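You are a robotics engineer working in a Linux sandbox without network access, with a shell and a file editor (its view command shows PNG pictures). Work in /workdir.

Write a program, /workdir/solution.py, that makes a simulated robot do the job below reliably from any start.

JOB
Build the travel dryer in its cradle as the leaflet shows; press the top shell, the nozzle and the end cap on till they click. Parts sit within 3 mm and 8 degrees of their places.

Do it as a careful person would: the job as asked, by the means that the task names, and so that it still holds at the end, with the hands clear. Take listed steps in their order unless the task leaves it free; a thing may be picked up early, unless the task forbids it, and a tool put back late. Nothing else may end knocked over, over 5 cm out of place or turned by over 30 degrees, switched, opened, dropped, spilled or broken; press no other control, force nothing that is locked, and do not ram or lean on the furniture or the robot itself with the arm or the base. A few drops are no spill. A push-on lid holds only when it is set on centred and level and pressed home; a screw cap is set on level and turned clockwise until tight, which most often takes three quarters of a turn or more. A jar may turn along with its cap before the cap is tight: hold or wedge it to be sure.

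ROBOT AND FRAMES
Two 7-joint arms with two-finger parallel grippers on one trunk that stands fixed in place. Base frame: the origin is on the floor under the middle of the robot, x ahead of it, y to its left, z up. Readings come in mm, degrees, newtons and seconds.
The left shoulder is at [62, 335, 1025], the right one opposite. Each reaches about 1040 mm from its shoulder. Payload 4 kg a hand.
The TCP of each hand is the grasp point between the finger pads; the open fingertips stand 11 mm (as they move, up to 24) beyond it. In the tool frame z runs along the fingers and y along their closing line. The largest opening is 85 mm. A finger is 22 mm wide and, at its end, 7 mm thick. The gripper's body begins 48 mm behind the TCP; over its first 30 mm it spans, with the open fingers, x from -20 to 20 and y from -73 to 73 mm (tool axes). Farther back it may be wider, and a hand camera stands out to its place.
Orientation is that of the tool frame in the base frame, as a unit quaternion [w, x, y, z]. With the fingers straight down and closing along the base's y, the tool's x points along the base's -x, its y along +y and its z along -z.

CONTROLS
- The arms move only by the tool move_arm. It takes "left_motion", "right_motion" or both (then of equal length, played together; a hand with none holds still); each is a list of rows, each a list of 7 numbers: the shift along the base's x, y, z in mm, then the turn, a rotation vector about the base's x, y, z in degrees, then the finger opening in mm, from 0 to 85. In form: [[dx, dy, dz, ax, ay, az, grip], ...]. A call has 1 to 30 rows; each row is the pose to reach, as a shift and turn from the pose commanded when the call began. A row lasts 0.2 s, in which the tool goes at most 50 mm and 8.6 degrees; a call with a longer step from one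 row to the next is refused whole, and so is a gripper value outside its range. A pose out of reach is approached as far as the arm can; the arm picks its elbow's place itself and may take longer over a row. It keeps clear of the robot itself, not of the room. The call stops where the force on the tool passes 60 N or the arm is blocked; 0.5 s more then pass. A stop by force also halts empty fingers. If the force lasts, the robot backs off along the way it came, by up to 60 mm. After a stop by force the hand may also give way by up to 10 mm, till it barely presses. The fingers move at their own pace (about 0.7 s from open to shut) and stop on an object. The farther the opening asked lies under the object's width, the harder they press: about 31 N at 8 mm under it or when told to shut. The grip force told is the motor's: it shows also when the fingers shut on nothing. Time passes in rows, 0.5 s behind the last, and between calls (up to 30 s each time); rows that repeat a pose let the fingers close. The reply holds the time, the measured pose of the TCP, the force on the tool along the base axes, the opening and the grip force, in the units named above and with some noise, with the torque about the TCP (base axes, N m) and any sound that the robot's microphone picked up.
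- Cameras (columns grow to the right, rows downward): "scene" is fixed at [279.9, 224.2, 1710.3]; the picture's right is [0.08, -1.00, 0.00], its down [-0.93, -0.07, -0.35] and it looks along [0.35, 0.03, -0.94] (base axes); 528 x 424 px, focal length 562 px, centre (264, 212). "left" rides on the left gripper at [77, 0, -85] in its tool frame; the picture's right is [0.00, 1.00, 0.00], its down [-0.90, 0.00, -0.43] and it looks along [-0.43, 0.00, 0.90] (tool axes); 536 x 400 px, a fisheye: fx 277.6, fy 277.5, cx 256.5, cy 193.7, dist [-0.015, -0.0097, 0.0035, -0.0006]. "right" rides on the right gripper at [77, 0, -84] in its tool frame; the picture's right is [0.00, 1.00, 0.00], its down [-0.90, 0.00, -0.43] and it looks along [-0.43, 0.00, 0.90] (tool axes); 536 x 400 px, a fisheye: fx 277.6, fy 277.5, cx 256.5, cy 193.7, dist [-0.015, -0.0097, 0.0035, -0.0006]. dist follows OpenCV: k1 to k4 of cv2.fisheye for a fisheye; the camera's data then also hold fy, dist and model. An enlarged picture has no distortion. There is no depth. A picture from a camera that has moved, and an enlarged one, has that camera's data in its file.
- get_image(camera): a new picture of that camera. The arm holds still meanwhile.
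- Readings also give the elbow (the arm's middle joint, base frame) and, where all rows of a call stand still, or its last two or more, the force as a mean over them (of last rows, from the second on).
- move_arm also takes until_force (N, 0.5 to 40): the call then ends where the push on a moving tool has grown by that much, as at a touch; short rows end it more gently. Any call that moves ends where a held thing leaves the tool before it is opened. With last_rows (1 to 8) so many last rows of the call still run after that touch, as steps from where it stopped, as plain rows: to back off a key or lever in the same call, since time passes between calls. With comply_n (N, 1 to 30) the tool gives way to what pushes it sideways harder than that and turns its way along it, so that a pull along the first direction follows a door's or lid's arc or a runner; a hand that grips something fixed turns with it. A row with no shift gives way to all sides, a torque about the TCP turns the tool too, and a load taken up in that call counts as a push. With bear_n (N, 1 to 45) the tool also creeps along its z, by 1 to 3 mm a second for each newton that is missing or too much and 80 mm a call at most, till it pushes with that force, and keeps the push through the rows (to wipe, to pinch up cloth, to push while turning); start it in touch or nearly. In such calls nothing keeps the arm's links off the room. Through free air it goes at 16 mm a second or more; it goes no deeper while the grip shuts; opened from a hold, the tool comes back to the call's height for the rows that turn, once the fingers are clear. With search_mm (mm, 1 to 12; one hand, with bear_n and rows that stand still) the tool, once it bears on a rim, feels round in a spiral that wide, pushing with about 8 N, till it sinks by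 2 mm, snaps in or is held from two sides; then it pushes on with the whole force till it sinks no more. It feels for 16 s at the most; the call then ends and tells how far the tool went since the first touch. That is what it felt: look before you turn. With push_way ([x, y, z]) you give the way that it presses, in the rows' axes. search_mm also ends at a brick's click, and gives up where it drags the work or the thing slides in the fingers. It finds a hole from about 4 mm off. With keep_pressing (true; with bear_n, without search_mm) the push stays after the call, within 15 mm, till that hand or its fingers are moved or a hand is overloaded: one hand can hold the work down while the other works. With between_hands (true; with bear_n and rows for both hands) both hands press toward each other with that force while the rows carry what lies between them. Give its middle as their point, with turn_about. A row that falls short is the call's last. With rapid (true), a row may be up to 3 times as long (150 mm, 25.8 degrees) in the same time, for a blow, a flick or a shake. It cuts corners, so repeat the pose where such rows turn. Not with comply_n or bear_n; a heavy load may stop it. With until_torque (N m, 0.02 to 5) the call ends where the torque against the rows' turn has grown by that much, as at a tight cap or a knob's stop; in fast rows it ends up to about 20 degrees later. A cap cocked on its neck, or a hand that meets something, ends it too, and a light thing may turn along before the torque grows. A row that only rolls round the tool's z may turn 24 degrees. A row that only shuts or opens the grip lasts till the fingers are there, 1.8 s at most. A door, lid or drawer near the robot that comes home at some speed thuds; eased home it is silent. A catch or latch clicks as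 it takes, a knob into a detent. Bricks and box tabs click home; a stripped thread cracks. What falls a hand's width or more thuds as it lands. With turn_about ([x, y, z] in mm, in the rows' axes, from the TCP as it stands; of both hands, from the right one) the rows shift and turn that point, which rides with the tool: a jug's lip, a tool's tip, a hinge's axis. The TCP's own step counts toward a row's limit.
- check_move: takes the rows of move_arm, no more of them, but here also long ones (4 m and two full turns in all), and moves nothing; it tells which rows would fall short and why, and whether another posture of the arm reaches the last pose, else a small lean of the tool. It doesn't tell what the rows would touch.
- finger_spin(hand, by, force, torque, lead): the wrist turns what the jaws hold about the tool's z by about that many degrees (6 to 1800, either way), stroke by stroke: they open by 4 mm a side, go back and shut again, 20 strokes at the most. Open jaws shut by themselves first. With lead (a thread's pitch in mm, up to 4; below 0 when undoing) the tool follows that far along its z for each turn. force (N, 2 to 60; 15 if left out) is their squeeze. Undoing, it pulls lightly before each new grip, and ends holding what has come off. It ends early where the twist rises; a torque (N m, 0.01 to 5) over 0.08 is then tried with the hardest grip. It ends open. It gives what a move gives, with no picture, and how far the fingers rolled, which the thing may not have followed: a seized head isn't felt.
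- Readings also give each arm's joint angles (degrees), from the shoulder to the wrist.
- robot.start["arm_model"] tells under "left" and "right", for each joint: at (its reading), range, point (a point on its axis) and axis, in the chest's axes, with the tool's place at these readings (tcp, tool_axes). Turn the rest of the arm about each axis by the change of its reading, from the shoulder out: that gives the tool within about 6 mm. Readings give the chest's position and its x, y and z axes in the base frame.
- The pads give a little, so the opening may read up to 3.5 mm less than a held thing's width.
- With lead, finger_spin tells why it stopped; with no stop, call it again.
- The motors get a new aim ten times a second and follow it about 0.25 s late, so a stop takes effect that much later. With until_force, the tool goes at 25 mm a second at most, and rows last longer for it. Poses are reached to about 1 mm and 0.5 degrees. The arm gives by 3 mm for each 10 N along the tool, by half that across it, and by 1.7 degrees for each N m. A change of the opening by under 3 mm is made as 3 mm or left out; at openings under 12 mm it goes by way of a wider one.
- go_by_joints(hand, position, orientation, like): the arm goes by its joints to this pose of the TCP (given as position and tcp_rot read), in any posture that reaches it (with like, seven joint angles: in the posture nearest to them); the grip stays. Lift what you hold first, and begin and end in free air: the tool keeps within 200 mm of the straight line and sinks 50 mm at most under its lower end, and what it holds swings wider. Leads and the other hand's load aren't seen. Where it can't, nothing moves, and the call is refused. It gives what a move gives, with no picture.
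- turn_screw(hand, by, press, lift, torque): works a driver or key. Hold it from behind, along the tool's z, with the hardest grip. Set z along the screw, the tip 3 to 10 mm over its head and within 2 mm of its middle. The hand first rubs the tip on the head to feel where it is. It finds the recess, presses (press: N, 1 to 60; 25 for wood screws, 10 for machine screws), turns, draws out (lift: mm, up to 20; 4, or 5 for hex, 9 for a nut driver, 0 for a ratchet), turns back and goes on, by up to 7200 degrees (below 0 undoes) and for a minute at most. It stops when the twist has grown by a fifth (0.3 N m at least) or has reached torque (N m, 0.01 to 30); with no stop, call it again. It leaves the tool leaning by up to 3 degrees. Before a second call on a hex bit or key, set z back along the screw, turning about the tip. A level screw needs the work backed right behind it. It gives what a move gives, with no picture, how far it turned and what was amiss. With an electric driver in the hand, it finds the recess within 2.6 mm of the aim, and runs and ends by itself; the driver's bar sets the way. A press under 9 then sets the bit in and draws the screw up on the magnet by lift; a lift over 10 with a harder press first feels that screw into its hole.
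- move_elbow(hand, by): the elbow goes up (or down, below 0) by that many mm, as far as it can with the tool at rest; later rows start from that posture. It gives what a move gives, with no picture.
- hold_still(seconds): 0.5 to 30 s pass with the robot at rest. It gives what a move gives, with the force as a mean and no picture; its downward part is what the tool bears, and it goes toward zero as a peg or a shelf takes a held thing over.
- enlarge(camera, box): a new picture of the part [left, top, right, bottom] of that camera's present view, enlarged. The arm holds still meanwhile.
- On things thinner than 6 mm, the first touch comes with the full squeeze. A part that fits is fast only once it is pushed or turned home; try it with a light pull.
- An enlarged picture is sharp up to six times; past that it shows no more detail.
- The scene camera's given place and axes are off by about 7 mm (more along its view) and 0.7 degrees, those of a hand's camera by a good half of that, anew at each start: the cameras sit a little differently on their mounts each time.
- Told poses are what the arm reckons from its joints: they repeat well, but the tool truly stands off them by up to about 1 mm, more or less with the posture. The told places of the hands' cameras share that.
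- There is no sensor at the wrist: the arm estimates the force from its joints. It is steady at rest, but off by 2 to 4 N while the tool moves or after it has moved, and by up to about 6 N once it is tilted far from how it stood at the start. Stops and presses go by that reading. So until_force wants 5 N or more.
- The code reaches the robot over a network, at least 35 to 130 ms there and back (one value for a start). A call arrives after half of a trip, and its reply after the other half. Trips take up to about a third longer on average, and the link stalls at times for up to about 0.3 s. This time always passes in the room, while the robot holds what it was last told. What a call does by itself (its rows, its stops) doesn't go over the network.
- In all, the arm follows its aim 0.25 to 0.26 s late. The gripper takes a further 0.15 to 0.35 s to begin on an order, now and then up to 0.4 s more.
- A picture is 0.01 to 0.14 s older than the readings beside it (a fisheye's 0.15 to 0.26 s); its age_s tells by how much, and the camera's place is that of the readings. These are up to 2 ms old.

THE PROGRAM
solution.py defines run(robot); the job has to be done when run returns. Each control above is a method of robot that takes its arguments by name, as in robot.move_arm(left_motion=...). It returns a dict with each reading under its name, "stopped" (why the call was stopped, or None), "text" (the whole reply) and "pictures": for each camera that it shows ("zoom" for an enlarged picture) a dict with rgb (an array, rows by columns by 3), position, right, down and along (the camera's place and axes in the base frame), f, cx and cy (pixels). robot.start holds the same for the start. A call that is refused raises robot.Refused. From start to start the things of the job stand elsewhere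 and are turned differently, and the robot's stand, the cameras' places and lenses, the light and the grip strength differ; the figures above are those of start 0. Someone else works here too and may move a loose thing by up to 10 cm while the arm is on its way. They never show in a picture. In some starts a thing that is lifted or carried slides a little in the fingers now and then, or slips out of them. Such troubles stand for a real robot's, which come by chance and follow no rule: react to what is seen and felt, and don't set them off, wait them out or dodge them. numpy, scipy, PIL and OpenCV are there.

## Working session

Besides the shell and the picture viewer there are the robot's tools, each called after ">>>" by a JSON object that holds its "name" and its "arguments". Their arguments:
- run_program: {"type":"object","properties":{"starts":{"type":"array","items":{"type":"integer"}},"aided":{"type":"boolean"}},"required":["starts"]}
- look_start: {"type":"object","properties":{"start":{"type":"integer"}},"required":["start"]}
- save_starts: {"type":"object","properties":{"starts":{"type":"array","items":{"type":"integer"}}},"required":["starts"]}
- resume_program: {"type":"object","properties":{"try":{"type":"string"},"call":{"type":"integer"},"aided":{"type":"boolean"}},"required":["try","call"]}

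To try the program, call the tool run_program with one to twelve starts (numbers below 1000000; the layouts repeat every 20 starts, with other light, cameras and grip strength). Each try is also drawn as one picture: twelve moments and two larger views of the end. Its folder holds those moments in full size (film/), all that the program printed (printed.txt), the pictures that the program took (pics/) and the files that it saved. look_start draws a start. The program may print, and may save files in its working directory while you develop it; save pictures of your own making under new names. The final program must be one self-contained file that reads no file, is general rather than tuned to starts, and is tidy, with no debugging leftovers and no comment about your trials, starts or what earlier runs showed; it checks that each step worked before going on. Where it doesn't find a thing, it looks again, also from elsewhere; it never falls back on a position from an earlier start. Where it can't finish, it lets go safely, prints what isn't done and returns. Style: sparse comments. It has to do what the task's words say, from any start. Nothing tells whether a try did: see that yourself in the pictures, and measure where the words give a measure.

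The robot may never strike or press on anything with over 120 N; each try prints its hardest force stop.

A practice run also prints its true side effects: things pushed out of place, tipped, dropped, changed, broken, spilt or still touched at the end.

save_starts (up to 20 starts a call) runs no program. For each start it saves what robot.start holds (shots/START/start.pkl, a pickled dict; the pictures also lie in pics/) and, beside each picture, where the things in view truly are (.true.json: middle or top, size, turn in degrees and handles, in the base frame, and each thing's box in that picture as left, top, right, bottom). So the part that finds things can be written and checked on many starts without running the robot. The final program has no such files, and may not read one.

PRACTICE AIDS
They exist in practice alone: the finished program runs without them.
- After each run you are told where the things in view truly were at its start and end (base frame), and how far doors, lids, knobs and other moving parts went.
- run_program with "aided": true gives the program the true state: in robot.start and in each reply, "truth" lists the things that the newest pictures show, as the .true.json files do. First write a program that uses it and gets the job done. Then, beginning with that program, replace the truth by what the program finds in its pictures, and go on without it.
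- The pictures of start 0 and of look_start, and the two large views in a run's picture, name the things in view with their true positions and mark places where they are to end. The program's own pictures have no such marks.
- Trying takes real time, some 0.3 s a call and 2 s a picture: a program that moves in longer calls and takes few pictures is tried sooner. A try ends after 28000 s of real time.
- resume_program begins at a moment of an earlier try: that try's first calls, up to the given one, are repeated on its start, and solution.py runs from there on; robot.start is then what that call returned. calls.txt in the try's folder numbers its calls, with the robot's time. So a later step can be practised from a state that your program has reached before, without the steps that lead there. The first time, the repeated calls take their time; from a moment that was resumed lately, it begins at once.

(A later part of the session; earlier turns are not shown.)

View /workdir/v/q.png

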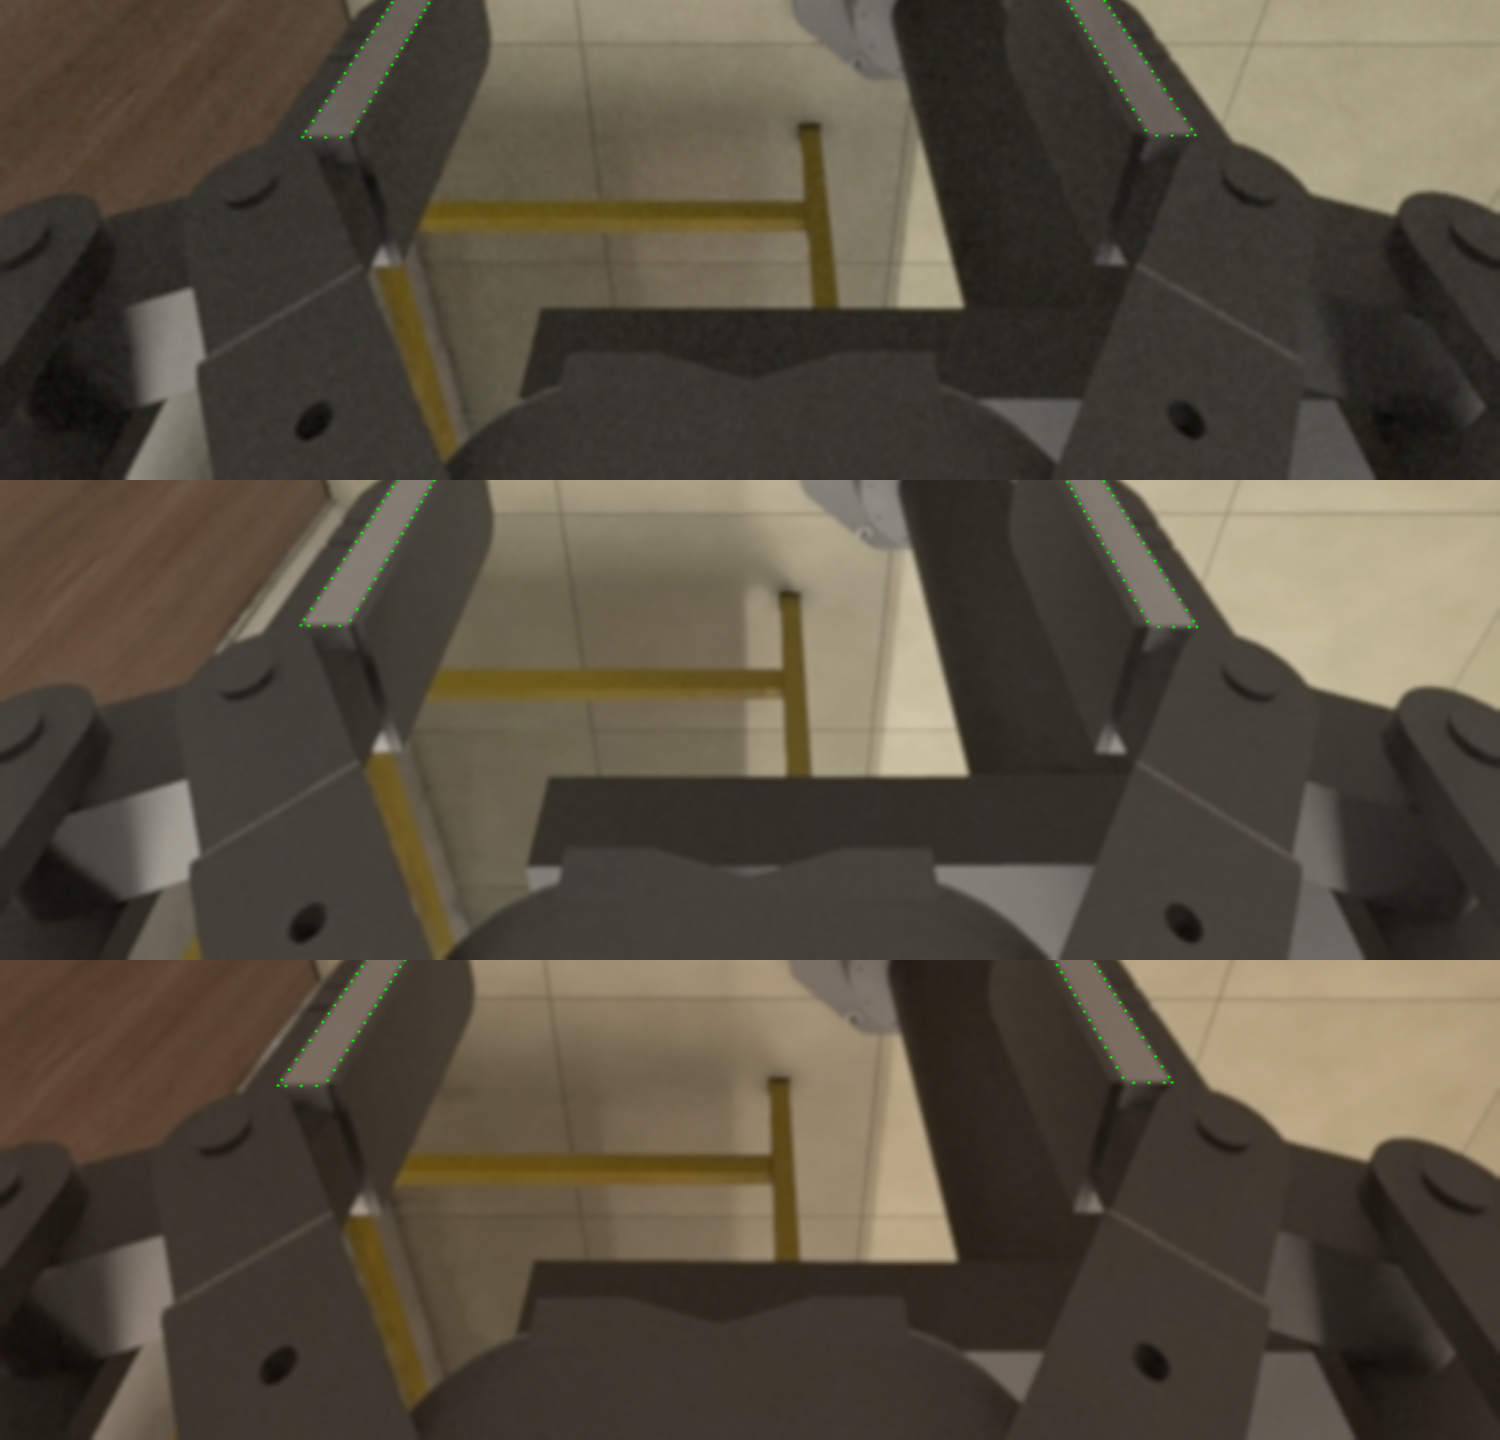

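```bash
cd /workdir && cmp solution.py final_064.py && echo same && wc -l solution.py && sed -n 1,330p solution.py
```

```text
same
1729 solution.py
"""Builds the travel dryer in its cradle with the left arm and its hand camera. Lengths in mm, angles in degrees."""
import itertools
import re
from collections import Counter, namedtuple
from contextlib import suppress
from dataclasses import dataclass, field
from functools import cache, cached_property

import cv2
import numpy as np
from scipy.ndimage import gaussian_filter1d, maximum_filter, maximum_filter1d
from scipy.spatial import ConvexHull, cKDTree
from scipy.spatial.transform import Rotation

TABLE = 740.0
X, Y, Z = np.eye(3)


# ---------------------------------------------------------------- poses

def rot(vector):
    return Rotation.from_rotvec(np.array(vector, float), degrees=True).as_matrix()


def rotvec(R):
    return Rotation.from_matrix(R[:3, :3]).as_rotvec(degrees=True)


def pose(position=(0, 0, 0), R=np.eye(3)):
    T = np.eye(4)
    T[:3, :3], T[:3, 3] = R, position
    return T


def inv(T):
    return np.linalg.inv(T)


def shifted(T, by):
    return pose(by) @ T


def at(T, points):
    return np.asarray(points, float) @ T[:3, :3].T + T[:3, 3]


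def norm(v):
    return np.linalg.norm(v, axis=-1)


def unit(v):
    return v / np.maximum(norm(v), 1e-9)[..., None]


def dot(a, b):
    return (a * b).sum(-1)


def swing(a, b):
    """Rotation vector of the shortest turn from direction a to direction b."""
    axis = np.cross(a, b)
    return unit(axis) * np.degrees(np.arctan2(norm(axis), a @ b))


def yaw_of(T):
    return np.degrees(np.arctan2(-T[0, 1], T[1, 1]))


def wrap(angle):
    return (angle + 180) % 360 - 180


# ---------------------------------------------------------------- shapes

class Solid:
    """A convex body of one material, with points sampled along its edges and inside it."""

    def __init__(self, points, stuff='black', blunt=0.0, edged=True, spacing=1.5):
        points = np.array(points, float)
        hull = ConvexHull(points)
        self.points, self.volume, self.stuff, self.blunt = points[hull.vertices], hull.volume, stuff, blunt
        self.planes = np.unique(hull.equations.round(3), axis=0)
        samples = []
        for i, facet in enumerate(hull.simplices if edged else []):
            for k, j in enumerate(hull.neighbors[i]):
                n1, n2 = hull.equations[[i, j], :3]
                a, b = points[np.delete(facet, k)]
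                length = norm(b - a) - 3 * blunt
                if j > i and n1 @ n2 < 0.9999 and length > 0:
                    count = max(1, round(length / spacing))
                    for s in (np.arange(count) + 0.5) / count - 0.5:
                        samples.append([(a + b) / 2 + unit(b - a) * length * s, unit(b - a), n1, n2])
        self.edges = np.array(samples).reshape(-1, 4, 3)
        mix = np.random.default_rng(0).dirichlet(np.full(len(self.points), 2.5 / len(self.points)), 40)
        self.spots = mix @ self.points

    def hides(self, eye, points):
        near = self.planes[:, :3] @ eye + self.planes[:, 3] - 0.03
        far = points @ self.planes[:, :3].T + self.planes[:, 3] - 0.03
        with np.errstate(divide='ignore', invalid='ignore'):
            t = near / (near - far)
        enter = np.where(near > 0, np.where(far < near, t, 2), 0).max(1)
        leave = np.where((near <= 0) & (far > 0), t, 1).min(1)
        return enter < leave

    def distance(self, points):
        return (points @ self.planes[:, :3].T + self.planes[:, 3]).max(1)


def clearance(points, things, most=12.0):
    """How near the points come to these shapes at their poses."""
    for shape, T in things:
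        local = at(inv(T), points)
        for solid in shape:
            near = local[((local > solid.points.min(0) - most) & (local < solid.points.max(0) + most)).all(1)]
            if len(near):
                most = min(most, solid.distance(near).min())
    return most


def hidden(eye, points, things):
    covered = np.zeros(len(points), bool)
    for shape, T in things:
        local = at(inv(T), eye), at(inv(T), points)
        for solid in shape:
            covered |= solid.hides(*local)
    return covered


def corners(xs, ys, zs):
    return np.array(list(itertools.product(xs, ys, zs)), float)


def block(x, y, z, stuff, centre=(0, 0, 0)):
    return Solid(corners((-x / 2, x / 2), (-y / 2, y / 2), (-z / 2, z / 2)) + centre, stuff, blunt=0.9)


def rings(profile, angles):
    """Points of circles about the y axis; profile lists (y, radius)."""
    a = np.radians(angles)
    return np.vstack([np.stack([r * np.cos(a), np.full(len(a), y), r * np.sin(a)], 1) for y, r in profile])


def turned(profile, stuff, **options):
    return Solid(rings(profile, np.arange(0, 360, 7.5)), stuff, **options)


def octagon(y0, y1, stuff):
    return Solid(rings([(y0, 21.65), (y1, 21.65)], np.arange(22.5, 360, 45)), stuff, blunt=1.2)


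def disc(radius, stuff):
    return [turned([(-2.5, radius - 1), (-1.5, radius), (1.5, radius), (2.5, radius - 1)], stuff)]


def half_shell(side):
    """The top (side 1) or bottom (side -1) shell; origin on the barrel's axis, the handle along -x."""
    sections = ([(-73.7, 23.0), (-60.4, 23.0)], [(-60.4, 26.0), (-57.7, 26.0)],
                [(-57.7, 25.2), (-8.8, 29.9), (43.9, 29.9), (59.8, 27.8)],
                [(59.8, 28.5), (62.3, 28.5)], [(62.3, 25.5), (73.7, 25.5)])
    barrel = [Solid(rings(s, side * np.linspace(0, 180, 25)), 'red', spacing=2.5) for s in sections]
    for solid in barrel:
        p, along = solid.edges[:, 0], solid.edges[:, 1]
        solid.edges = solid.edges[(abs(p[:, 2]) > 0.01) | (abs(along[:, 0]) < 0.9)]
    points = []
    for z, inset in ((0, 0), (8.5, 0), (10.6, 0.4), (12.4, 1.6), (13.6, 3.4), (14, 5.5)):
        for y, first in ((26, 90), (2, 180)):
            for a in np.radians(first + np.arange(0, 91, 30)):
                points.append([-129.7 + (6 - inset) * np.cos(a), y + (6 - inset) * np.sin(a), side * z])
        points += [[-22, -4 + inset, side * z], [-22, 32 - inset, side * z]]
    handle = Solid(points, 'red', spacing=2.5)
    x, y, z = handle.edges[:, 0].T
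    notched = (abs(z) < 5) & ((abs(y - 14) < 10) | (y < 0) & ((abs(x + 72) < 12) | (abs(x + 43) < 7)))
    handle.edges = handle.edges[~notched & ((abs(x + 101) > 13) | (side > 0))]
    return barrel + [handle]


def nozzle():
    a = np.radians(np.arange(0, 360, 15))
    slot = np.stack([21 * np.sign(np.cos(a + 1e-3)) + 6 * np.cos(a), np.full(len(a), -40), 6 * np.sin(a)], 1)
    return [turned([(-10, 26), (10, 26)], 'black'),
            Solid(np.vstack([slot, rings([(-10, 26)], np.arange(0, 360, 7.5))]), 'black')]


def rolls(step, end=360):
    return [rot(Y * a) for a in np.arange(0, end, step)]


def flipped(turns):
    return turns + [R @ rot(Z * 180) for R in turns]


@dataclass(eq=False)
class Part:
    """A part in its own frame, which lies along the shell's axes when the part is seated."""
    name: str
    shape: list
    seat: tuple                 # in the shell's frame
    jaws: list                  # ways to hold it: closing line, width, middle; the first is the one for seating
    depth: float                # how far the fingertips then pass that middle
    alike: list                 # turns that leave it the same
    downs: list                 # sides it can lie on, the proper one first
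    rack: tuple = ()            # what a round part stands in: boxes as half width, y range and height
    raised: float = 0.0         # how far over the table it rests

    @property
    def racked(self):
        return bool(self.rack)

    @cached_property
    def rack_shape(self):
        table = self.points[:, 2].min()
        return [Solid(corners((-x, x), ys, (table, table + height)), edged=False) for x, ys, height in self.rack]

    @cached_property
    def points(self):
        return np.vstack([solid.points for solid in self.shape])

    @cached_property
    def cloud(self):
        points = np.vstack([self.points] + [solid.edges[:, 0] for solid in self.shape])
        return points[::len(points) // 400 + 1]

    @cached_property
    def size(self):
        return np.ptp(self.points, axis=0).max()

    @cached_property
    def big(self):
        return bool(self.size > 100)

    @cached_property
    def middle(self):
        solids = [solid for solid in self.shape if solid.stuff == self.shape[0].stuff]
        return np.average([solid.points.mean(0) for solid in solids], 0, [solid.volume for solid in solids])

    @cached_property
    def attitudes(self):
        """Ways in which it may be turned after a fall."""
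        if self.big:
            tilts = [O] + [rot(Z * a) @ X * 18 for a in range(0, 360, 60)]
            return [rot(tilt) @ rot(Z * yaw) for tilt in tilts for yaw in range(0, 360, 10)]
        return Rotation.random(max(120, 2000 // len(self.alike)), random_state=1).as_matrix()

    def resting(self, down, yaw, place):
        """Its pose on this side with its middle over a place."""
        R = rot(Z * yaw) @ rot(X * 180 if down[2] > 0.99 else swing(down, -Z))
        return pose([*(place - R @ self.middle)[:2], TABLE + self.raised - (self.points @ R[2]).min()], R)

    def spin(self, down):
        """How many of the turns about this direction leave it the same."""
        return sum(R @ down @ down > 0.999 for R in self.alike)

    def upright(self, T):
        return max((T[:3, :3] @ R)[2, 2] for R in self.alike) > 0.98

    def nearest(self, T, to):
        """Of the poses that come to the same as T, the one nearest to another."""
        turn = T[:3, :3].T @ to[:3, :3]
        return T @ pose(R=max(self.alike, key=lambda R: np.vdot(R, turn)))

    def same(self, T, U, mm, degrees):
        return norm(T[:3, 3] - U[:3, 3]) < mm and norm(rotvec(inv(self.nearest(T, U)) @ U)) < degrees


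O = np.zeros(3)
SAME = [np.eye(3)]
BOTTOM = Part('bottom shell', half_shell(-1), O, [], 0, SAME, [-Z], raised=15.4)
SCREEN = Part('intake screen', disc(23.5, 'blue'), (0, 54.4, 0), [(Y, 5, O), (X, 47, O)], -7,
              flipped(rolls(15)), [-Z, Y], [(25.5, (-8.5, 8.5), 9)])
GRILLE = Part('mouth grille', disc(21, 'steel'), (0, -52.5, 0), [(Y, 5, O), (X, 42, O)], -7,
              flipped(rolls(15)), [-Z, Y], [(24, (-8.5, 8.5), 9)])
HEATER = Part('heater', [turned([(-12, 18), (12, 18)], 'coil', edged=False), octagon(-22, -12, 'cream'),
                         octagon(12, 22, 'cream')],
              (0, -20.7, 0), [(X, 40, O), (Y, 44, O)], -1, flipped(rolls(45)), [-Z, Y])
MOTOR = Part('fan motor', [octagon(-11, 11, 'black'), turned([(16, 17), (27.5, 17)], 'white', edged=False),
                           turned([(-11.2, 12), (11.2, 12)], 'silver', edged=False)],
             (0, 18, 0), [(X, 40, O), (Y, 38.5, 8.2 * Y)], -1, rolls(45), [-Z, Y, -Y])
SWITCH = Part('switch block', [block(34, 20, 21, 'white'), block(10, 12, 9, 'silver', -16 * Y)],
              (-72, 14, -0.9), [(X, 34, O), (Y, 32, -6 * Y), (Z, 21, O)], -1, rolls(180), [-Z, X, Y])
BUTTON = Part('cold shot button', [block(13, 20, 21, 'blue'), block(10, 12, 9, 'blue', -16 * Y)],
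              (-43, 14, -0.9), [(Y, 32, -6 * Y), (X, 13, O), (Z, 21, O)], -1, rolls(180), [-Z, X, Y])
ARROW = Solid([[x, y, z] for x, y in ((-5.6, 0), (4.4, -5.9), (4.4, 5.9)) for z in (10.55, 10.65)], 'white')
INLET = Part('cord inlet', [block(16, 24, 21, 'black'), ARROW],
             (-125.3, 14, -0.9), [(Y, 24, O), (X, 16, O), (Z, 21, O)], -2, SAME, [-Z, X, -X, Y, -Y, Z])
CAPACITOR = Part('capacitor', [block(12, 22, 21, 'yellow')], (-101, 14, -0.9), [(Y, 22, O), (X, 12, O), (Z, 21, O)], -2,
                 flipped(rolls(180)), [-Z, X, Y])
TOP = Part('top shell', half_shell(1), O, [(Y, 36, np.array([x, 14, 0])) for x in (-52, -76, -100)], -3,
           SAME, [-Z], raised=6.0)
NOZZLE = Part('nozzle', nozzle(), (0, -70.5, 0), [(R @ X, 52, -4 * Y) for R in rolls(15, 180)], 6,
              rolls(180), [R @ -Z for R in rolls(22.5, 180)] + [Y], [(24.5, (-7, 16), 8), (21, (-39, -33), 17)])
CAP = Part('end cap', [turned([(-11, 28.5), (8.7, 28.5), (11, 26.2)], 'black'),
                       turned([(11, 20), (11.2, 20)], 'holes', edged=False),
                       turned([(-11.2, 20), (-11, 20)], 'hollow', edged=False)],
           (0, 73.5, 0), [(X, 57, 3 * Y)], 6, rolls(15), [-Z, Y, -Y], [(27, (-15.5, 15.5), 9)])
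INNARDS = [SCREEN, GRILLE, HEATER, MOTOR, SWITCH, BUTTON, INLET, CAPACITOR]
PARTS = INNARDS + [TOP, NOZZLE, CAP]

# In the shell's frame: the bottom shell as a hollow trough, the cradle, and the room that other things take up.
TROUGH = [Solid(rings([(-73.7, 23), (-60, 26), (-8.8, 29.9), (60, 29.9), (73.7, 25.5), (-73.7, 21), (73.7, 21)],
                      [a, a + 15, a + 30]), edged=False) for a in range(180, 360, 30)] + BOTTOM.shape[-1:]
CRADLE = [Solid(corners(xs, ys, (-46, top)), edged=False) for xs, ys, top in
          (((-41, 41), (-49, -35), -14), ((-41, 41), (43, 57), -14), ((-113, -93), (-15, 43), -3))]
SURROUNDINGS = [Solid([[x, y, z] for x, z in ((99, -46), (600, -46), (600, 670)) for y in (-900, 400)], edged=False),
                Solid(corners((-50, 100), (-700, -348), (-46, 125)), edged=False)]


def fingertip(opening):
    """How far the fingertips stand beyond the TCP."""
    return np.sqrt(57.5 ** 2 - (opening / 2 - 5.6) ** 2) - 33


def pad_faces(opening):
    """The grey sides of the finger pads that face the hand camera, in the tool frame."""
    zs = fingertip(opening) - np.array([2.6, 36.6])
    return [Solid(corners((10.9, 11), s * (opening / 2 + np.array([1.42, 6.47])), zs), 'silver') for s in (-1, 1)]


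def gripper(opening):
    """Boxes (x, y and z ranges in the tool frame) that hold the fingers, the hand and its camera."""
    tip, half = fingertip(opening), opening / 2
    boxes = [((-20, 20), (-71, 71), (-90, -48)), ((-45, 45), (-45, 45), (-200, -85)),
             ((45, 100), (-30, 30), (-130, -72))]
    for s in (-1, 1):
        boxes += [((-11, 11), (s * half, s * (half + 7)), (tip - 6.5, tip)),
                  ((-11, 11), (s * half, s * (half + 13.5)), (tip - 41, tip - 6.5)),
                  ((-14, 14), (s * half, s * (half + 32)), (tip - 52, tip - 41)),
                  ((-17, 17), (s * min(half, 20), s * max(half + 32, 57)), (-48, tip - 52))]
    return boxes
```

```bash
cd /workdir && cat src/b_vision.py
```

```text
# ---------------------------------------------------------------- vision

# Mean and spread of log brightness, log red/green and log blue/green, all against the mat's colour.
STUFFS = {
    'mat': ((-0.05, 0.0, 0.0), (0.5, 0.025, 0.025)),
    'wood': ((0.1, 0.28, -0.27), (0.4, 0.05, 0.06)),
    'red': ((-0.6, 0.85, 0.03), (0.45, 0.3, 0.08)),
    'blue': ((-0.4, -0.27, 0.3), (0.45, 0.12, 0.09)),
    'yellow': ((-0.15, 0.27, -0.8), (0.4, 0.07, 0.22)),
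    'black': ((-1.1, 0.09, -0.04), (0.45, 0.04, 0.03)),
    'white': ((0.3, 0.11, -0.06), (0.4, 0.03, 0.025)),
    'cream': ((0.1, 0.135, -0.115), (0.45, 0.03, 0.03)),
    'silver': ((-0.25, 0.085, -0.035), (0.3, 0.03, 0.025)),
    'coil': ((-0.7, 0.18, -0.18), (0.45, 0.04, 0.045)),
}
MIRRORED_SHELL = (-0.6, 0.24, -0.035), (0.4, 0.1, 0.03)
TINTS = {'red': (1.0, -0.7, -0.3), 'blue': (-0.9, -0.1, 1.0), 'yellow': (0.4, 0.6, -1.0)}

# Points on edges: place, direction, the way out across the edge, how far to trust it, the material if it is an outline.
Edges = namedtuple('Edges', 'place along across trust stuff')


@dataclass
class Lens:
    """What is learnt about the hand camera: its place against the told one, and the mat's colour in it."""
    mount: np.ndarray
    mat: np.ndarray = field(default_factory=lambda: np.full(3, 120.0))


class View:
    """An enlarged picture of the hand camera."""

    def __init__(self, picture, tcp, opening, lens):
        self.rgb = cv2.GaussianBlur(picture['rgb'].astype(np.float32), (0, 0), 0.7)
        self.tone = np.sqrt(self.rgb)
        self.f, self.centre = picture['f'], np.array([picture['cx'], picture['cy']]) - 0.5
        self.told = pose(tcp[:3, 3], np.stack([picture[k] for k in ('right', 'down', 'along')], 1))
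        self.tcp, self.opening, self.lens, self.slants = tcp, opening, lens, {}
        self.hand = [Solid(corners(*box), edged=False) for box in gripper(opening)[:1] + gripper(opening)[3:]]

    @property
    def camera(self):
        return self.told @ self.lens.mount

    @cached_property
    def colours(self):
        r, g, b = cv2.split(np.log(cv2.GaussianBlur(self.rgb, (0, 0), 1.0) / self.lens.mat.astype(np.float32) + 0.08))
        return cv2.merge([(r + g + b) / 3, r - g, b - g])

    @cached_property
    def stuff(self):
        """For each material, how well each pixel's colour fits it against the best-fitting one (0 to 1)."""
        def odds(mean, spread):
            return (1 + (((self.colours - np.float32(mean)) / np.float32(spread)) ** 2).sum(2) / 5) ** -4

        maps = {name: odds(*colour) for name, colour in STUFFS.items()}
        best = np.maximum(np.max(list(maps.values()), 0), 1e-3)
        maps = {name: (value / best) ** 0.7 for name, value in maps.items()}
        glare = np.clip((self.rgb.min(2) - 160) / 25, 0, 1) * (self.colours[..., 0] > 0.3)
        maps['white'] = np.maximum(maps['white'], glare)
        maps['black'] = np.maximum(maps['black'], 0.7 * maps['coil'] * (self.colours[..., 0] < -0.6))
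        for name in 'cream', 'silver':
            maps[name] = np.maximum(maps[name], 0.7 * maps['white'])
        maps['steel'] = np.maximum(maps['silver'], 0.9 * np.minimum(1, odds(*MIRRORED_SHELL) / best))
        light = np.log(self.blur(self.rgb.mean(2), 0.4) / self.lens.mat.mean() + 0.15).astype(np.float32)
        rough = np.clip(self.blur(abs(light - self.blur(light, 1.5)), 2) / 0.05 - 0.5, 0, 1)
        return maps | {'holes': maps['black'] * rough, 'hollow': maps['black'] * (1 - rough)}

    @cached_property
    def grain(self):
        """Pixels per mm on the table in the middle of the picture."""
        return self.f / norm(self.on_plane(np.array(self.rgb.shape[1::-1]) / 2, TABLE + 10) - self.camera[:3, 3])

    def blur(self, image, mm):
        return cv2.GaussianBlur(image, (0, 0), mm * self.grain)

    def slant(self, mm):
        """The direction of the picture's edges, as cosine and sine of the doubled angle; faint ones fade."""
        if mm not in self.slants:
            tone = self.blur(self.tone, 0.4)
            gx, gy = (cv2.Sobel(tone, cv2.CV_32F, *d) * max(1, 0.5 * self.grain) / 8 for d in ((1, 0), (0, 1)))
            xx, yy, xy = (self.blur(g.sum(2), mm) for g in (gx * gx, gy * gy, gx * gy))
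            self.slants[mm] = cv2.merge([xx - yy, 2 * xy]) / (xx + yy + 0.02)[..., None]
        return self.slants[mm]

    def project(self, points):
        local = at(inv(self.camera), points)
        return self.f * local[..., :2] / np.maximum(local[..., 2:], 1) + self.centre

    def inside(self, pixels, margin=2):
        return ((pixels > margin) & (pixels < np.array(self.rgb.shape[1::-1]) - 1 - margin)).all(-1)

    def on_plane(self, pixels, height):
        C = self.camera
        rays = ((np.asarray(pixels, float) - self.centre) / self.f) @ C[:3, :2].T + C[:3, 2]
        return C[:3, 3] + rays * ((height - C[2, 3]) / np.minimum(rays[..., 2], -0.05))[..., None]

    def sample(self, image, points):
        pixels = self.project(points).astype(np.float32)
        return cv2.remap(image, pixels, None, cv2.INTER_LINEAR, borderMode=cv2.BORDER_REPLICATE)

    def hidden(self, points, things):
        return hidden(self.camera[:3, 3], points, things)

    def edges(self, shape, T, others):
        """The shape's edge points in sight. Unless others is None, the hand and these things may hide some."""
        found, eye = [], at(inv(T), self.camera[:3, 3])
        for solid in shape:
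            p, along, n1, n2 = solid.edges.transpose(1, 0, 2)
            sight = unit(eye - p)
            front1, front2 = dot(n1, sight), dot(n2, sight)
            outline = front1 * front2 < 0
            keep = (outline | ((front1 > 0) & (front2 > 0) & (dot(n1, n2) < 0.8))) & (abs(dot(along, sight)) < 0.95)
            grazed = (np.maximum(front1, front2) < 0.35) & (solid.stuff == 'red')
            trust = np.where(outline & ~grazed, 1, 0.2)
            p, along, n1, n2, sight, outline, trust = (a[keep] for a in (p, along, n1, n2, sight, outline, trust))
            across = unit(np.cross(along, sight))
            across *= np.sign(dot(across, n1 + n2) + 1e-9)[:, None]
            bulge = np.where(outline[:, None], across, unit(n1 + n2))
            p = p + solid.blunt * (bulge - (n1 + n2) / (1 + dot(n1, n2))[:, None])
            keep = np.ones(len(p), bool)
            for other in shape:
                if other is not solid:
                    keep &= ~other.hides(eye, p)
            found.append([a[keep] for a in (at(T, p), along @ T[:3, :3].T, across @ T[:3, :3].T, trust,
                                            np.where(outline, solid.stuff, ''))])
        found = Edges(*map(np.concatenate, zip(*found)))
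        pixels, outline = self.project(found.place), found.stuff != ''
        apart = cKDTree(pixels[outline]).query(pixels)[0] * norm(found.place - self.camera[:3, 3]) / self.f
        keep = self.inside(pixels, 4) & (outline | (apart > 2.5))
        if others is not None:
            keep &= ~self.hidden(found.place, [(self.hand, self.tcp), *others])
        return Edges(*(a[keep] for a in found))

    def spots(self, shape, T, others=()):
        """For each solid in sight, its material and the points that should show it."""
        found = []
        for solid in shape:
            points = at(T, solid.spots)
            rest = [other for other in shape if other is not solid]
            points = points[~self.hidden(points, [(rest, T), *others])]
            grazed = solid.stuff in ('holes', 'hollow') and abs(unit(self.camera[:3, 3] - T[:3, 3]) @ T[:3, 1]) < 0.6
            if len(points) > 3 and not grazed:
                found.append((solid.stuff, points))
        return found

    def nearest_edges(self, edges, reach):
        """How far out from each edge point the picture's edge lies, how clear it is (0 to 1), and a pixel's size."""
        p, along, across, _, stuffs = edges
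        pixel = np.median(norm(p - self.camera[:3, 3])) / self.f
        step = max(reach / 7, 0.6 * pixel)
        s = np.arange(-20, 21) * step
        lines = p[:, None] + s[:, None] * across[:, None]
        profile = sum(self.sample(self.tone, lines + k * max(0.5, pixel) * along[:, None]) for k in (-1, 0, 1)) / 3
        width = max(1.0, 1.2 * pixel / step)
        fall = -gaussian_filter1d(profile, width, axis=1, order=1, mode='nearest') * width
        slope, gate = norm(fall), np.ones(fall.shape[:2])
        side = max(0.8, 2.5 * pixel, step) * across[:, None]
        for name in set(stuffs) - {''}:
            rows = stuffs == name
            within, without = (self.sample(self.stuff[name], lines[rows] + k * side[rows]) for k in (-1, 1))
            gate[rows] = 0.2 + np.clip(within - without, 0, 1)
            if name in TINTS:
                gate[rows] *= 0.15 + np.clip(2 * unit(fall[rows]) @ TINTS[name], 0, 1)
        peak = slope * gate * (slope == maximum_filter1d(slope, 3, axis=1))
        best = np.clip((peak * np.exp(-0.5 * (s / max(reach, 1.5 * pixel)) ** 2)).argmax(1), 1, 39)
        a, b, c = (slope[np.arange(len(p)), best + k] for k in (-1, 0, 1))
        offset = s[best] + step * np.clip(0.5 * (a - c) / np.minimum(a - 2 * b + c, -1e-6), -1, 1)
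        return offset, b ** 2 / (b ** 2 + 0.12 ** 2), pixel


def fit(shape, T, views, freedom, reach=3.0, others=(), axes=np.eye(3)):
    """Moves a shape onto its edges in the views. freedom: how far it may shift along and turn about the axes.
    Returns the pose and the share of its edges that were met."""
    prior = np.maximum(freedom, 1e-3) ** -2.0
    total, share = np.zeros(6), 0.0
    for scale in np.r_[np.geomspace(reach, min(reach, 0.4), 6), 0.3, 0.3]:
        rows = []
        for view in views:
            edges = p, _, across, trust, _ = view.edges(shape, T, others)
            if len(p) >= 5:
                offset, clear, pixel = view.nearest_edges(edges, scale)
                weight = clear * trust * min(1, 50 / len(p)) / max(0.2, 0.5 * pixel, 0.3 * scale) ** 2
                met = clear * np.exp(-0.5 * (offset / max(0.5, pixel)) ** 2)
                rows.append(np.column_stack([across @ axes, np.radians(np.cross(p - T[:3, 3], across)) @ axes,
                                             offset, weight, met, trust]))
        if not rows:
            return T, 0.0
        rows = np.vstack(rows)
        A, (offset, weight, met, trust) = rows[:, :6], rows[:, 6:].T
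        share, change = np.average(met, weights=trust), np.zeros(6)
        for _ in range(4):
            robust = weight / (1 + ((offset - A @ change) / scale) ** 2)
            change = np.linalg.solve(A.T @ (A * robust[:, None]) + np.diag(prior),
                                     A.T @ (offset * robust) - prior * total)
        total += change
        T = pose(T[:3, 3] + axes @ change[:3], rot(axes @ change[3:6]) @ T[:3, :3])
    return T, share


def calibrate(view):
    """Corrects the camera's mount so that the finger pads are seen where they are. Returns the share of edges met."""
    pads, freedom, axes = pad_faces(view.opening), [8, 8, 8, 0.5, 0.5, 0.5], view.camera[:3, :3]
    starts = [pose(axes @ shift) @ view.tcp for shift in corners((-4, 0, 4), (-4, 4), (-7, 0, 7))]
    seen, _ = max((fit(pads, T, [view], freedom, 3, None, axes) for T in starts), key=lambda found: found[1])
    seen, share = fit(pads, seen, [view], freedom, 1, None, axes)
    view.lens.mount = inv(view.told) @ view.tcp @ inv(seen) @ view.camera
    return share


def likeness(view, shape, T, others=(), shifts=np.zeros((1, 2))):
    """How well the colours in the picture suit the shape, for each shift of it in pixels."""
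    means = []
    for stuff, points in view.spots(shape, T, others):
        pixels = view.project(points)
        pixels = pixels[view.inside(pixels)]
        if len(pixels):
            where = (shifts[:, None] + pixels).astype(np.float32)
            means.append(0.1 + 0.9 * cv2.remap(view.stuff[stuff], where, None, cv2.INTER_LINEAR).mean(1))
    return np.exp(np.log(means).mean(0)) if means else np.zeros(len(shifts))


def patches(view, part):
    """Where the picture, at a quarter of its size, has a patch of the part's colour and size."""
    small = cv2.resize(view.stuff[part.shape[0].stuff], None, fx=0.25, fy=0.25, interpolation=cv2.INTER_AREA)
    return view.blur(small, part.size / 18) - 0.8 * view.blur(small, part.size / 9)


def peaks(values, least):
    found = np.nonzero((values == maximum_filter(values, 5)) & (values > least))
    return np.transpose(found)[np.argsort(-values[found])]


def blobs(view, part, height):
    """Places at this height where the picture has such a patch, the plainest first."""
    return view.on_plane(4 * peaks(patches(view, part), 0.06)[:, ::-1] + 1.5, height)


def lumps(views, part, place, within):
    """Places at any height, round this one, where all the pictures have such a patch."""
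    steps, heights = np.arange(-within, within, 4), np.arange(4, 90, 4)
    grid = (corners(steps, steps, heights) + [*place[:2], TABLE]).reshape(len(steps), len(steps), -1, 3)
    pixels = [(view.project(grid.reshape(len(steps), -1, 3)).astype(np.float32) - 1.5) / 4 for view in views]
    values = np.min([cv2.remap(patches(view, part), p, None, cv2.INTER_LINEAR) for view, p in zip(views, pixels)], 0)
    return [grid[tuple(index)] for index in peaks(values.reshape(grid.shape[:3]), 0.04)]


def changes(view, earlier, moved, part):
    """Pixels at which something like the part has appeared since an earlier view from there, with how plainly."""
    pixels = np.stack(np.meshgrid(*map(np.arange, view.rgb.shape[1::-1])), -1)
    places = view.on_plane(pixels, TABLE + 10)
    now, then = view.colours, earlier.sample(earlier.colours, places)
    then += np.median(now - then, (0, 1))
    near = np.ones((5, 5), np.uint8)
    change = np.maximum(0, np.maximum(now - cv2.dilate(then, near), cv2.erode(then, near) - now))
    changed = np.clip(norm(change / np.float32([0.45, 0.05, 0.05])) - 0.7, 0, 1)
    changed[~earlier.inside(earlier.project(places))] = 0
    known = np.zeros(changed.shape, np.uint8)
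    for other, T in moved:
        for solid in other.shape:
            cv2.fillConvexPoly(known, cv2.convexHull(view.project(at(T, solid.points)).astype(np.int32)), 1)
    changed[cv2.dilate(known, near, iterations=2) > 0] = 0
    plain = view.blur(changed * np.max([view.stuff[solid.stuff] for solid in part.shape], 0), part.size / 5)
    return [(plain[row, column], (column, row)) for row, column in peaks(plain, 0.06)]


def guesses(views, part, poses, offsets):
    """Shifts each pose by the offset that suits the pictures best. Returns them, the best first."""
    found = []
    for T in poses:
        score = np.ones(len(offsets))
        for view in views:
            edges = view.edges(part.shape, T, None)
            if len(edges.place) < 10:
                break
            place, along = (a[::len(a) // 100 + 1] for a in edges[:2])
            pixels, shifts = view.project(place), view.project(T[:3, 3] + offsets) - view.project(T[:3, 3])
            dx, dy = unit(view.project(place + along) - pixels).T
            where = (shifts[:, None] + pixels).astype(np.float32)
            met = cv2.remap(view.slant(2.4 if part.big else 1), where, None, cv2.INTER_LINEAR)
            met = np.maximum(met[..., 0] * (dy * dy - dx * dx) - met[..., 1] * 2 * dx * dy, 0).mean(1)
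            score *= (0.1 + met) * likeness(view, part.shape, T, (), shifts)
        else:
            found.append((score.max(), pose(offsets[score.argmax()]) @ T))
    return [T for _, T in sorted(found, key=lambda guess: -guess[0])]


RACKS = [Solid(corners((0, 2000), (-2000, 2000), (TABLE - 5, TABLE + 8.5)), edged=False)], np.eye(4)


def rate(view, part, T, others, share):
    """How well the picture bears out the part at T (0 to 1), and how much of it the picture shows."""
    seen = len(view.edges(part.shape, T, others).place) / max(len(view.edges(part.shape, T, None).place), 1)
    whole = view.inside(view.project(at(T, part.points))).mean()
    return share * likeness(view, part.shape, T, [(view.hand, view.tcp), *others])[0], seen * whole ** 2


def settle(view, part, T, others, reach=2.0):
    """Fits a part that rests about at T. Returns its pose, how well that fits, and how much of it shows."""
    freedom, axes = [5, 5, 0, 0, 0, 8], np.eye(3)
    if part.big:
        freedom = [8, 8, 4, 4, 4, 5] if part is TOP else [8, 8, 0, 0, 0, 5]
        T, _ = fit(part.shape, T, [view], freedom, 3 * reach, others)
    elif part.racked and abs(T[2, 1]) < 0.5:
        others, axes = [*others, RACKS], rot(Z * yaw_of(T))
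        freedom = [5, 5, 0.2, 1, 10 if part is NOZZLE else 0, 8]
    T, share = fit(part.shape, T, [view], freedom, reach, others, axes)
    if part is TOP:
        # One view tells little of the distance; it lies on the table or on its low rails.
        height, sight = at(T, part.points)[:, 2].min() - TABLE, (T - view.camera)[:3, 3]
        T = shifted(T, sight * (np.clip(height, 0, part.raised) - height) / sight[2])
    return T, *rate(view, part, T, others, share)


Sighting = namedtuple('Sighting', 'sure part pose')


def confirm(views, part, T, others):
    """Tries a pose on all the views that would show it."""
    fits = []
    for view in views:
        if view.inside(view.project(T[:3, 3])):
            U, good, shown = settle(view, part, T, others)
            near = np.exp(-(max(0, norm(U[:3, 3] - T[:3, 3]) - 3) / 3) ** 2)
            fits.append((good * near, shown * view.grain / max(v.grain for v in views), U))
    if not fits:
        return Sighting(0.0, part, T)
    sure = sum(good * weight for good, weight, _ in fits) / max(sum(weight for _, weight, _ in fits), 0.45)
    return Sighting(sure * usual(part, T), part, max(fits, key=lambda f: f[0] * f[1])[2])


def sightings(views, part, allowed, others, downs, expected=()):
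    """Where the part may rest, as expected or on one of these sides; the surest first."""
    found = [confirm(views, part, T, others) for T in expected]
    steps = 3.0 * np.arange(-12, 13) if part.big else 1.2 * np.arange(-8, 9)
    for view, down in itertools.product(views, downs):
        middle = part.resting(down, 0, O)
        places = [p for p in blobs(view, part, at(middle, part.middle)[2])
                  if allowed(p) and not view.hidden(p[None], others)]
        yaws = np.arange(0, 360 / part.spin(down), 7.5 if part.big else 15)
        poses = [part.resting(down, yaw, place) for place in places[:2 if part.big else 6] for yaw in yaws]
        for T in distinct(part, guesses([view], part, poses, corners(steps, steps, [0])), 4):
            T, good, _ = settle(view, part, T, others)
            if good > 0.3 and allowed(T[:3, 3]) and not any(part.same(T, s.pose, 3, 8) for s in found):
                found.append(confirm(views, part, T, others))
    return sorted(found, key=lambda s: -s.sure)


def pinpoint(views, part, T, others, reach=2.0):
    """Fits a part that is free to lie in any way."""
    for scale in 1 + reach * (1 + part.big), 1.0:
        T, _ = fit(part.shape, T, views, [4, 4, 4, 8, 8, 8], scale, others)
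    good, shown = np.transpose([rate(view, part, T, others, fit(part.shape, T, [view], np.zeros(6), 0.4, others)[1])
                                for view in views])
    return Sighting(good @ shown / max(shown.sum(), 0.35 * len(views)), part, T)


def tumbled(views, part, place, within, others):
    """Where the part may have come to lie, in any way and on or against anything."""
    steps = 4.0 * np.arange(-8, 9) if part.big else 2.0 * np.arange(-4, 5)
    offsets, found = corners(steps, steps, steps[abs(steps) < 13]), []
    seeds = [seed for seed in lumps(views, part, place, within) if part.big or clearance(seed[None], others) > -2]
    for seed in [place, *seeds[:3]]:
        poses = [pose(seed - R @ part.middle, R) for R in part.attitudes]
        found += [pinpoint(views, part, T, others) for T in distinct(part, guesses(views, part, poses, offsets), 8)]
        if found and max(seen.sure for seen in found) > 0.6:
            break
    return [seen for seen in found if supported(part, seen.pose, others)]


def supported(part, T, others):
    """Whether the part could lie so: neither in the air nor sunk into something."""
    cloud = at(T, part.cloud)
    height, room = cloud[:, 2].min() - TABLE, clearance(cloud, others)
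    return height > -3 and (part.big or room > -7) and (height < 12 or room < 4)


def pierced(part, T, others):
    """Whether other things would run through the part."""
    return any(clearance(at(U, solid.spots), [(part.shape, T)]) < -4 for shape, U in others for solid in shape)


def usual(part, T):
    """Less than 1 for a pose in which the part isn't laid out."""
    R = part.nearest(T, np.eye(4))
    return 1.0 if (np.trace(R[:3, :3]) > 2.8 if part.racked else part.upright(T)) else 0.88


def distinct(part, poses, count):
    kept = []
    for T in poses:
        if len(kept) < count and not any(part.same(T, U, 0.2 * part.size, 20) for U in kept):
            kept.append(T)
    return kept


def overlap(a, b):
    """Whether two sightings claim the same room."""
    spots = at(inv(b.pose) @ a.pose, np.vstack([solid.spots for solid in a.part.shape]))
    return np.mean(np.min([solid.distance(spots) for solid in b.part.shape], 0) < 0) > 0.15


def agreed(found, least=0.35):
    """Gives each part its surest sighting that no surer one contradicts."""
    kept = []
    for s in sorted(found, key=lambda s: -s.sure):
        if s.sure > least and not any(k.part is s.part or overlap(k, s) or overlap(s, k) for k in kept):
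            kept.append(s)
    return kept
```

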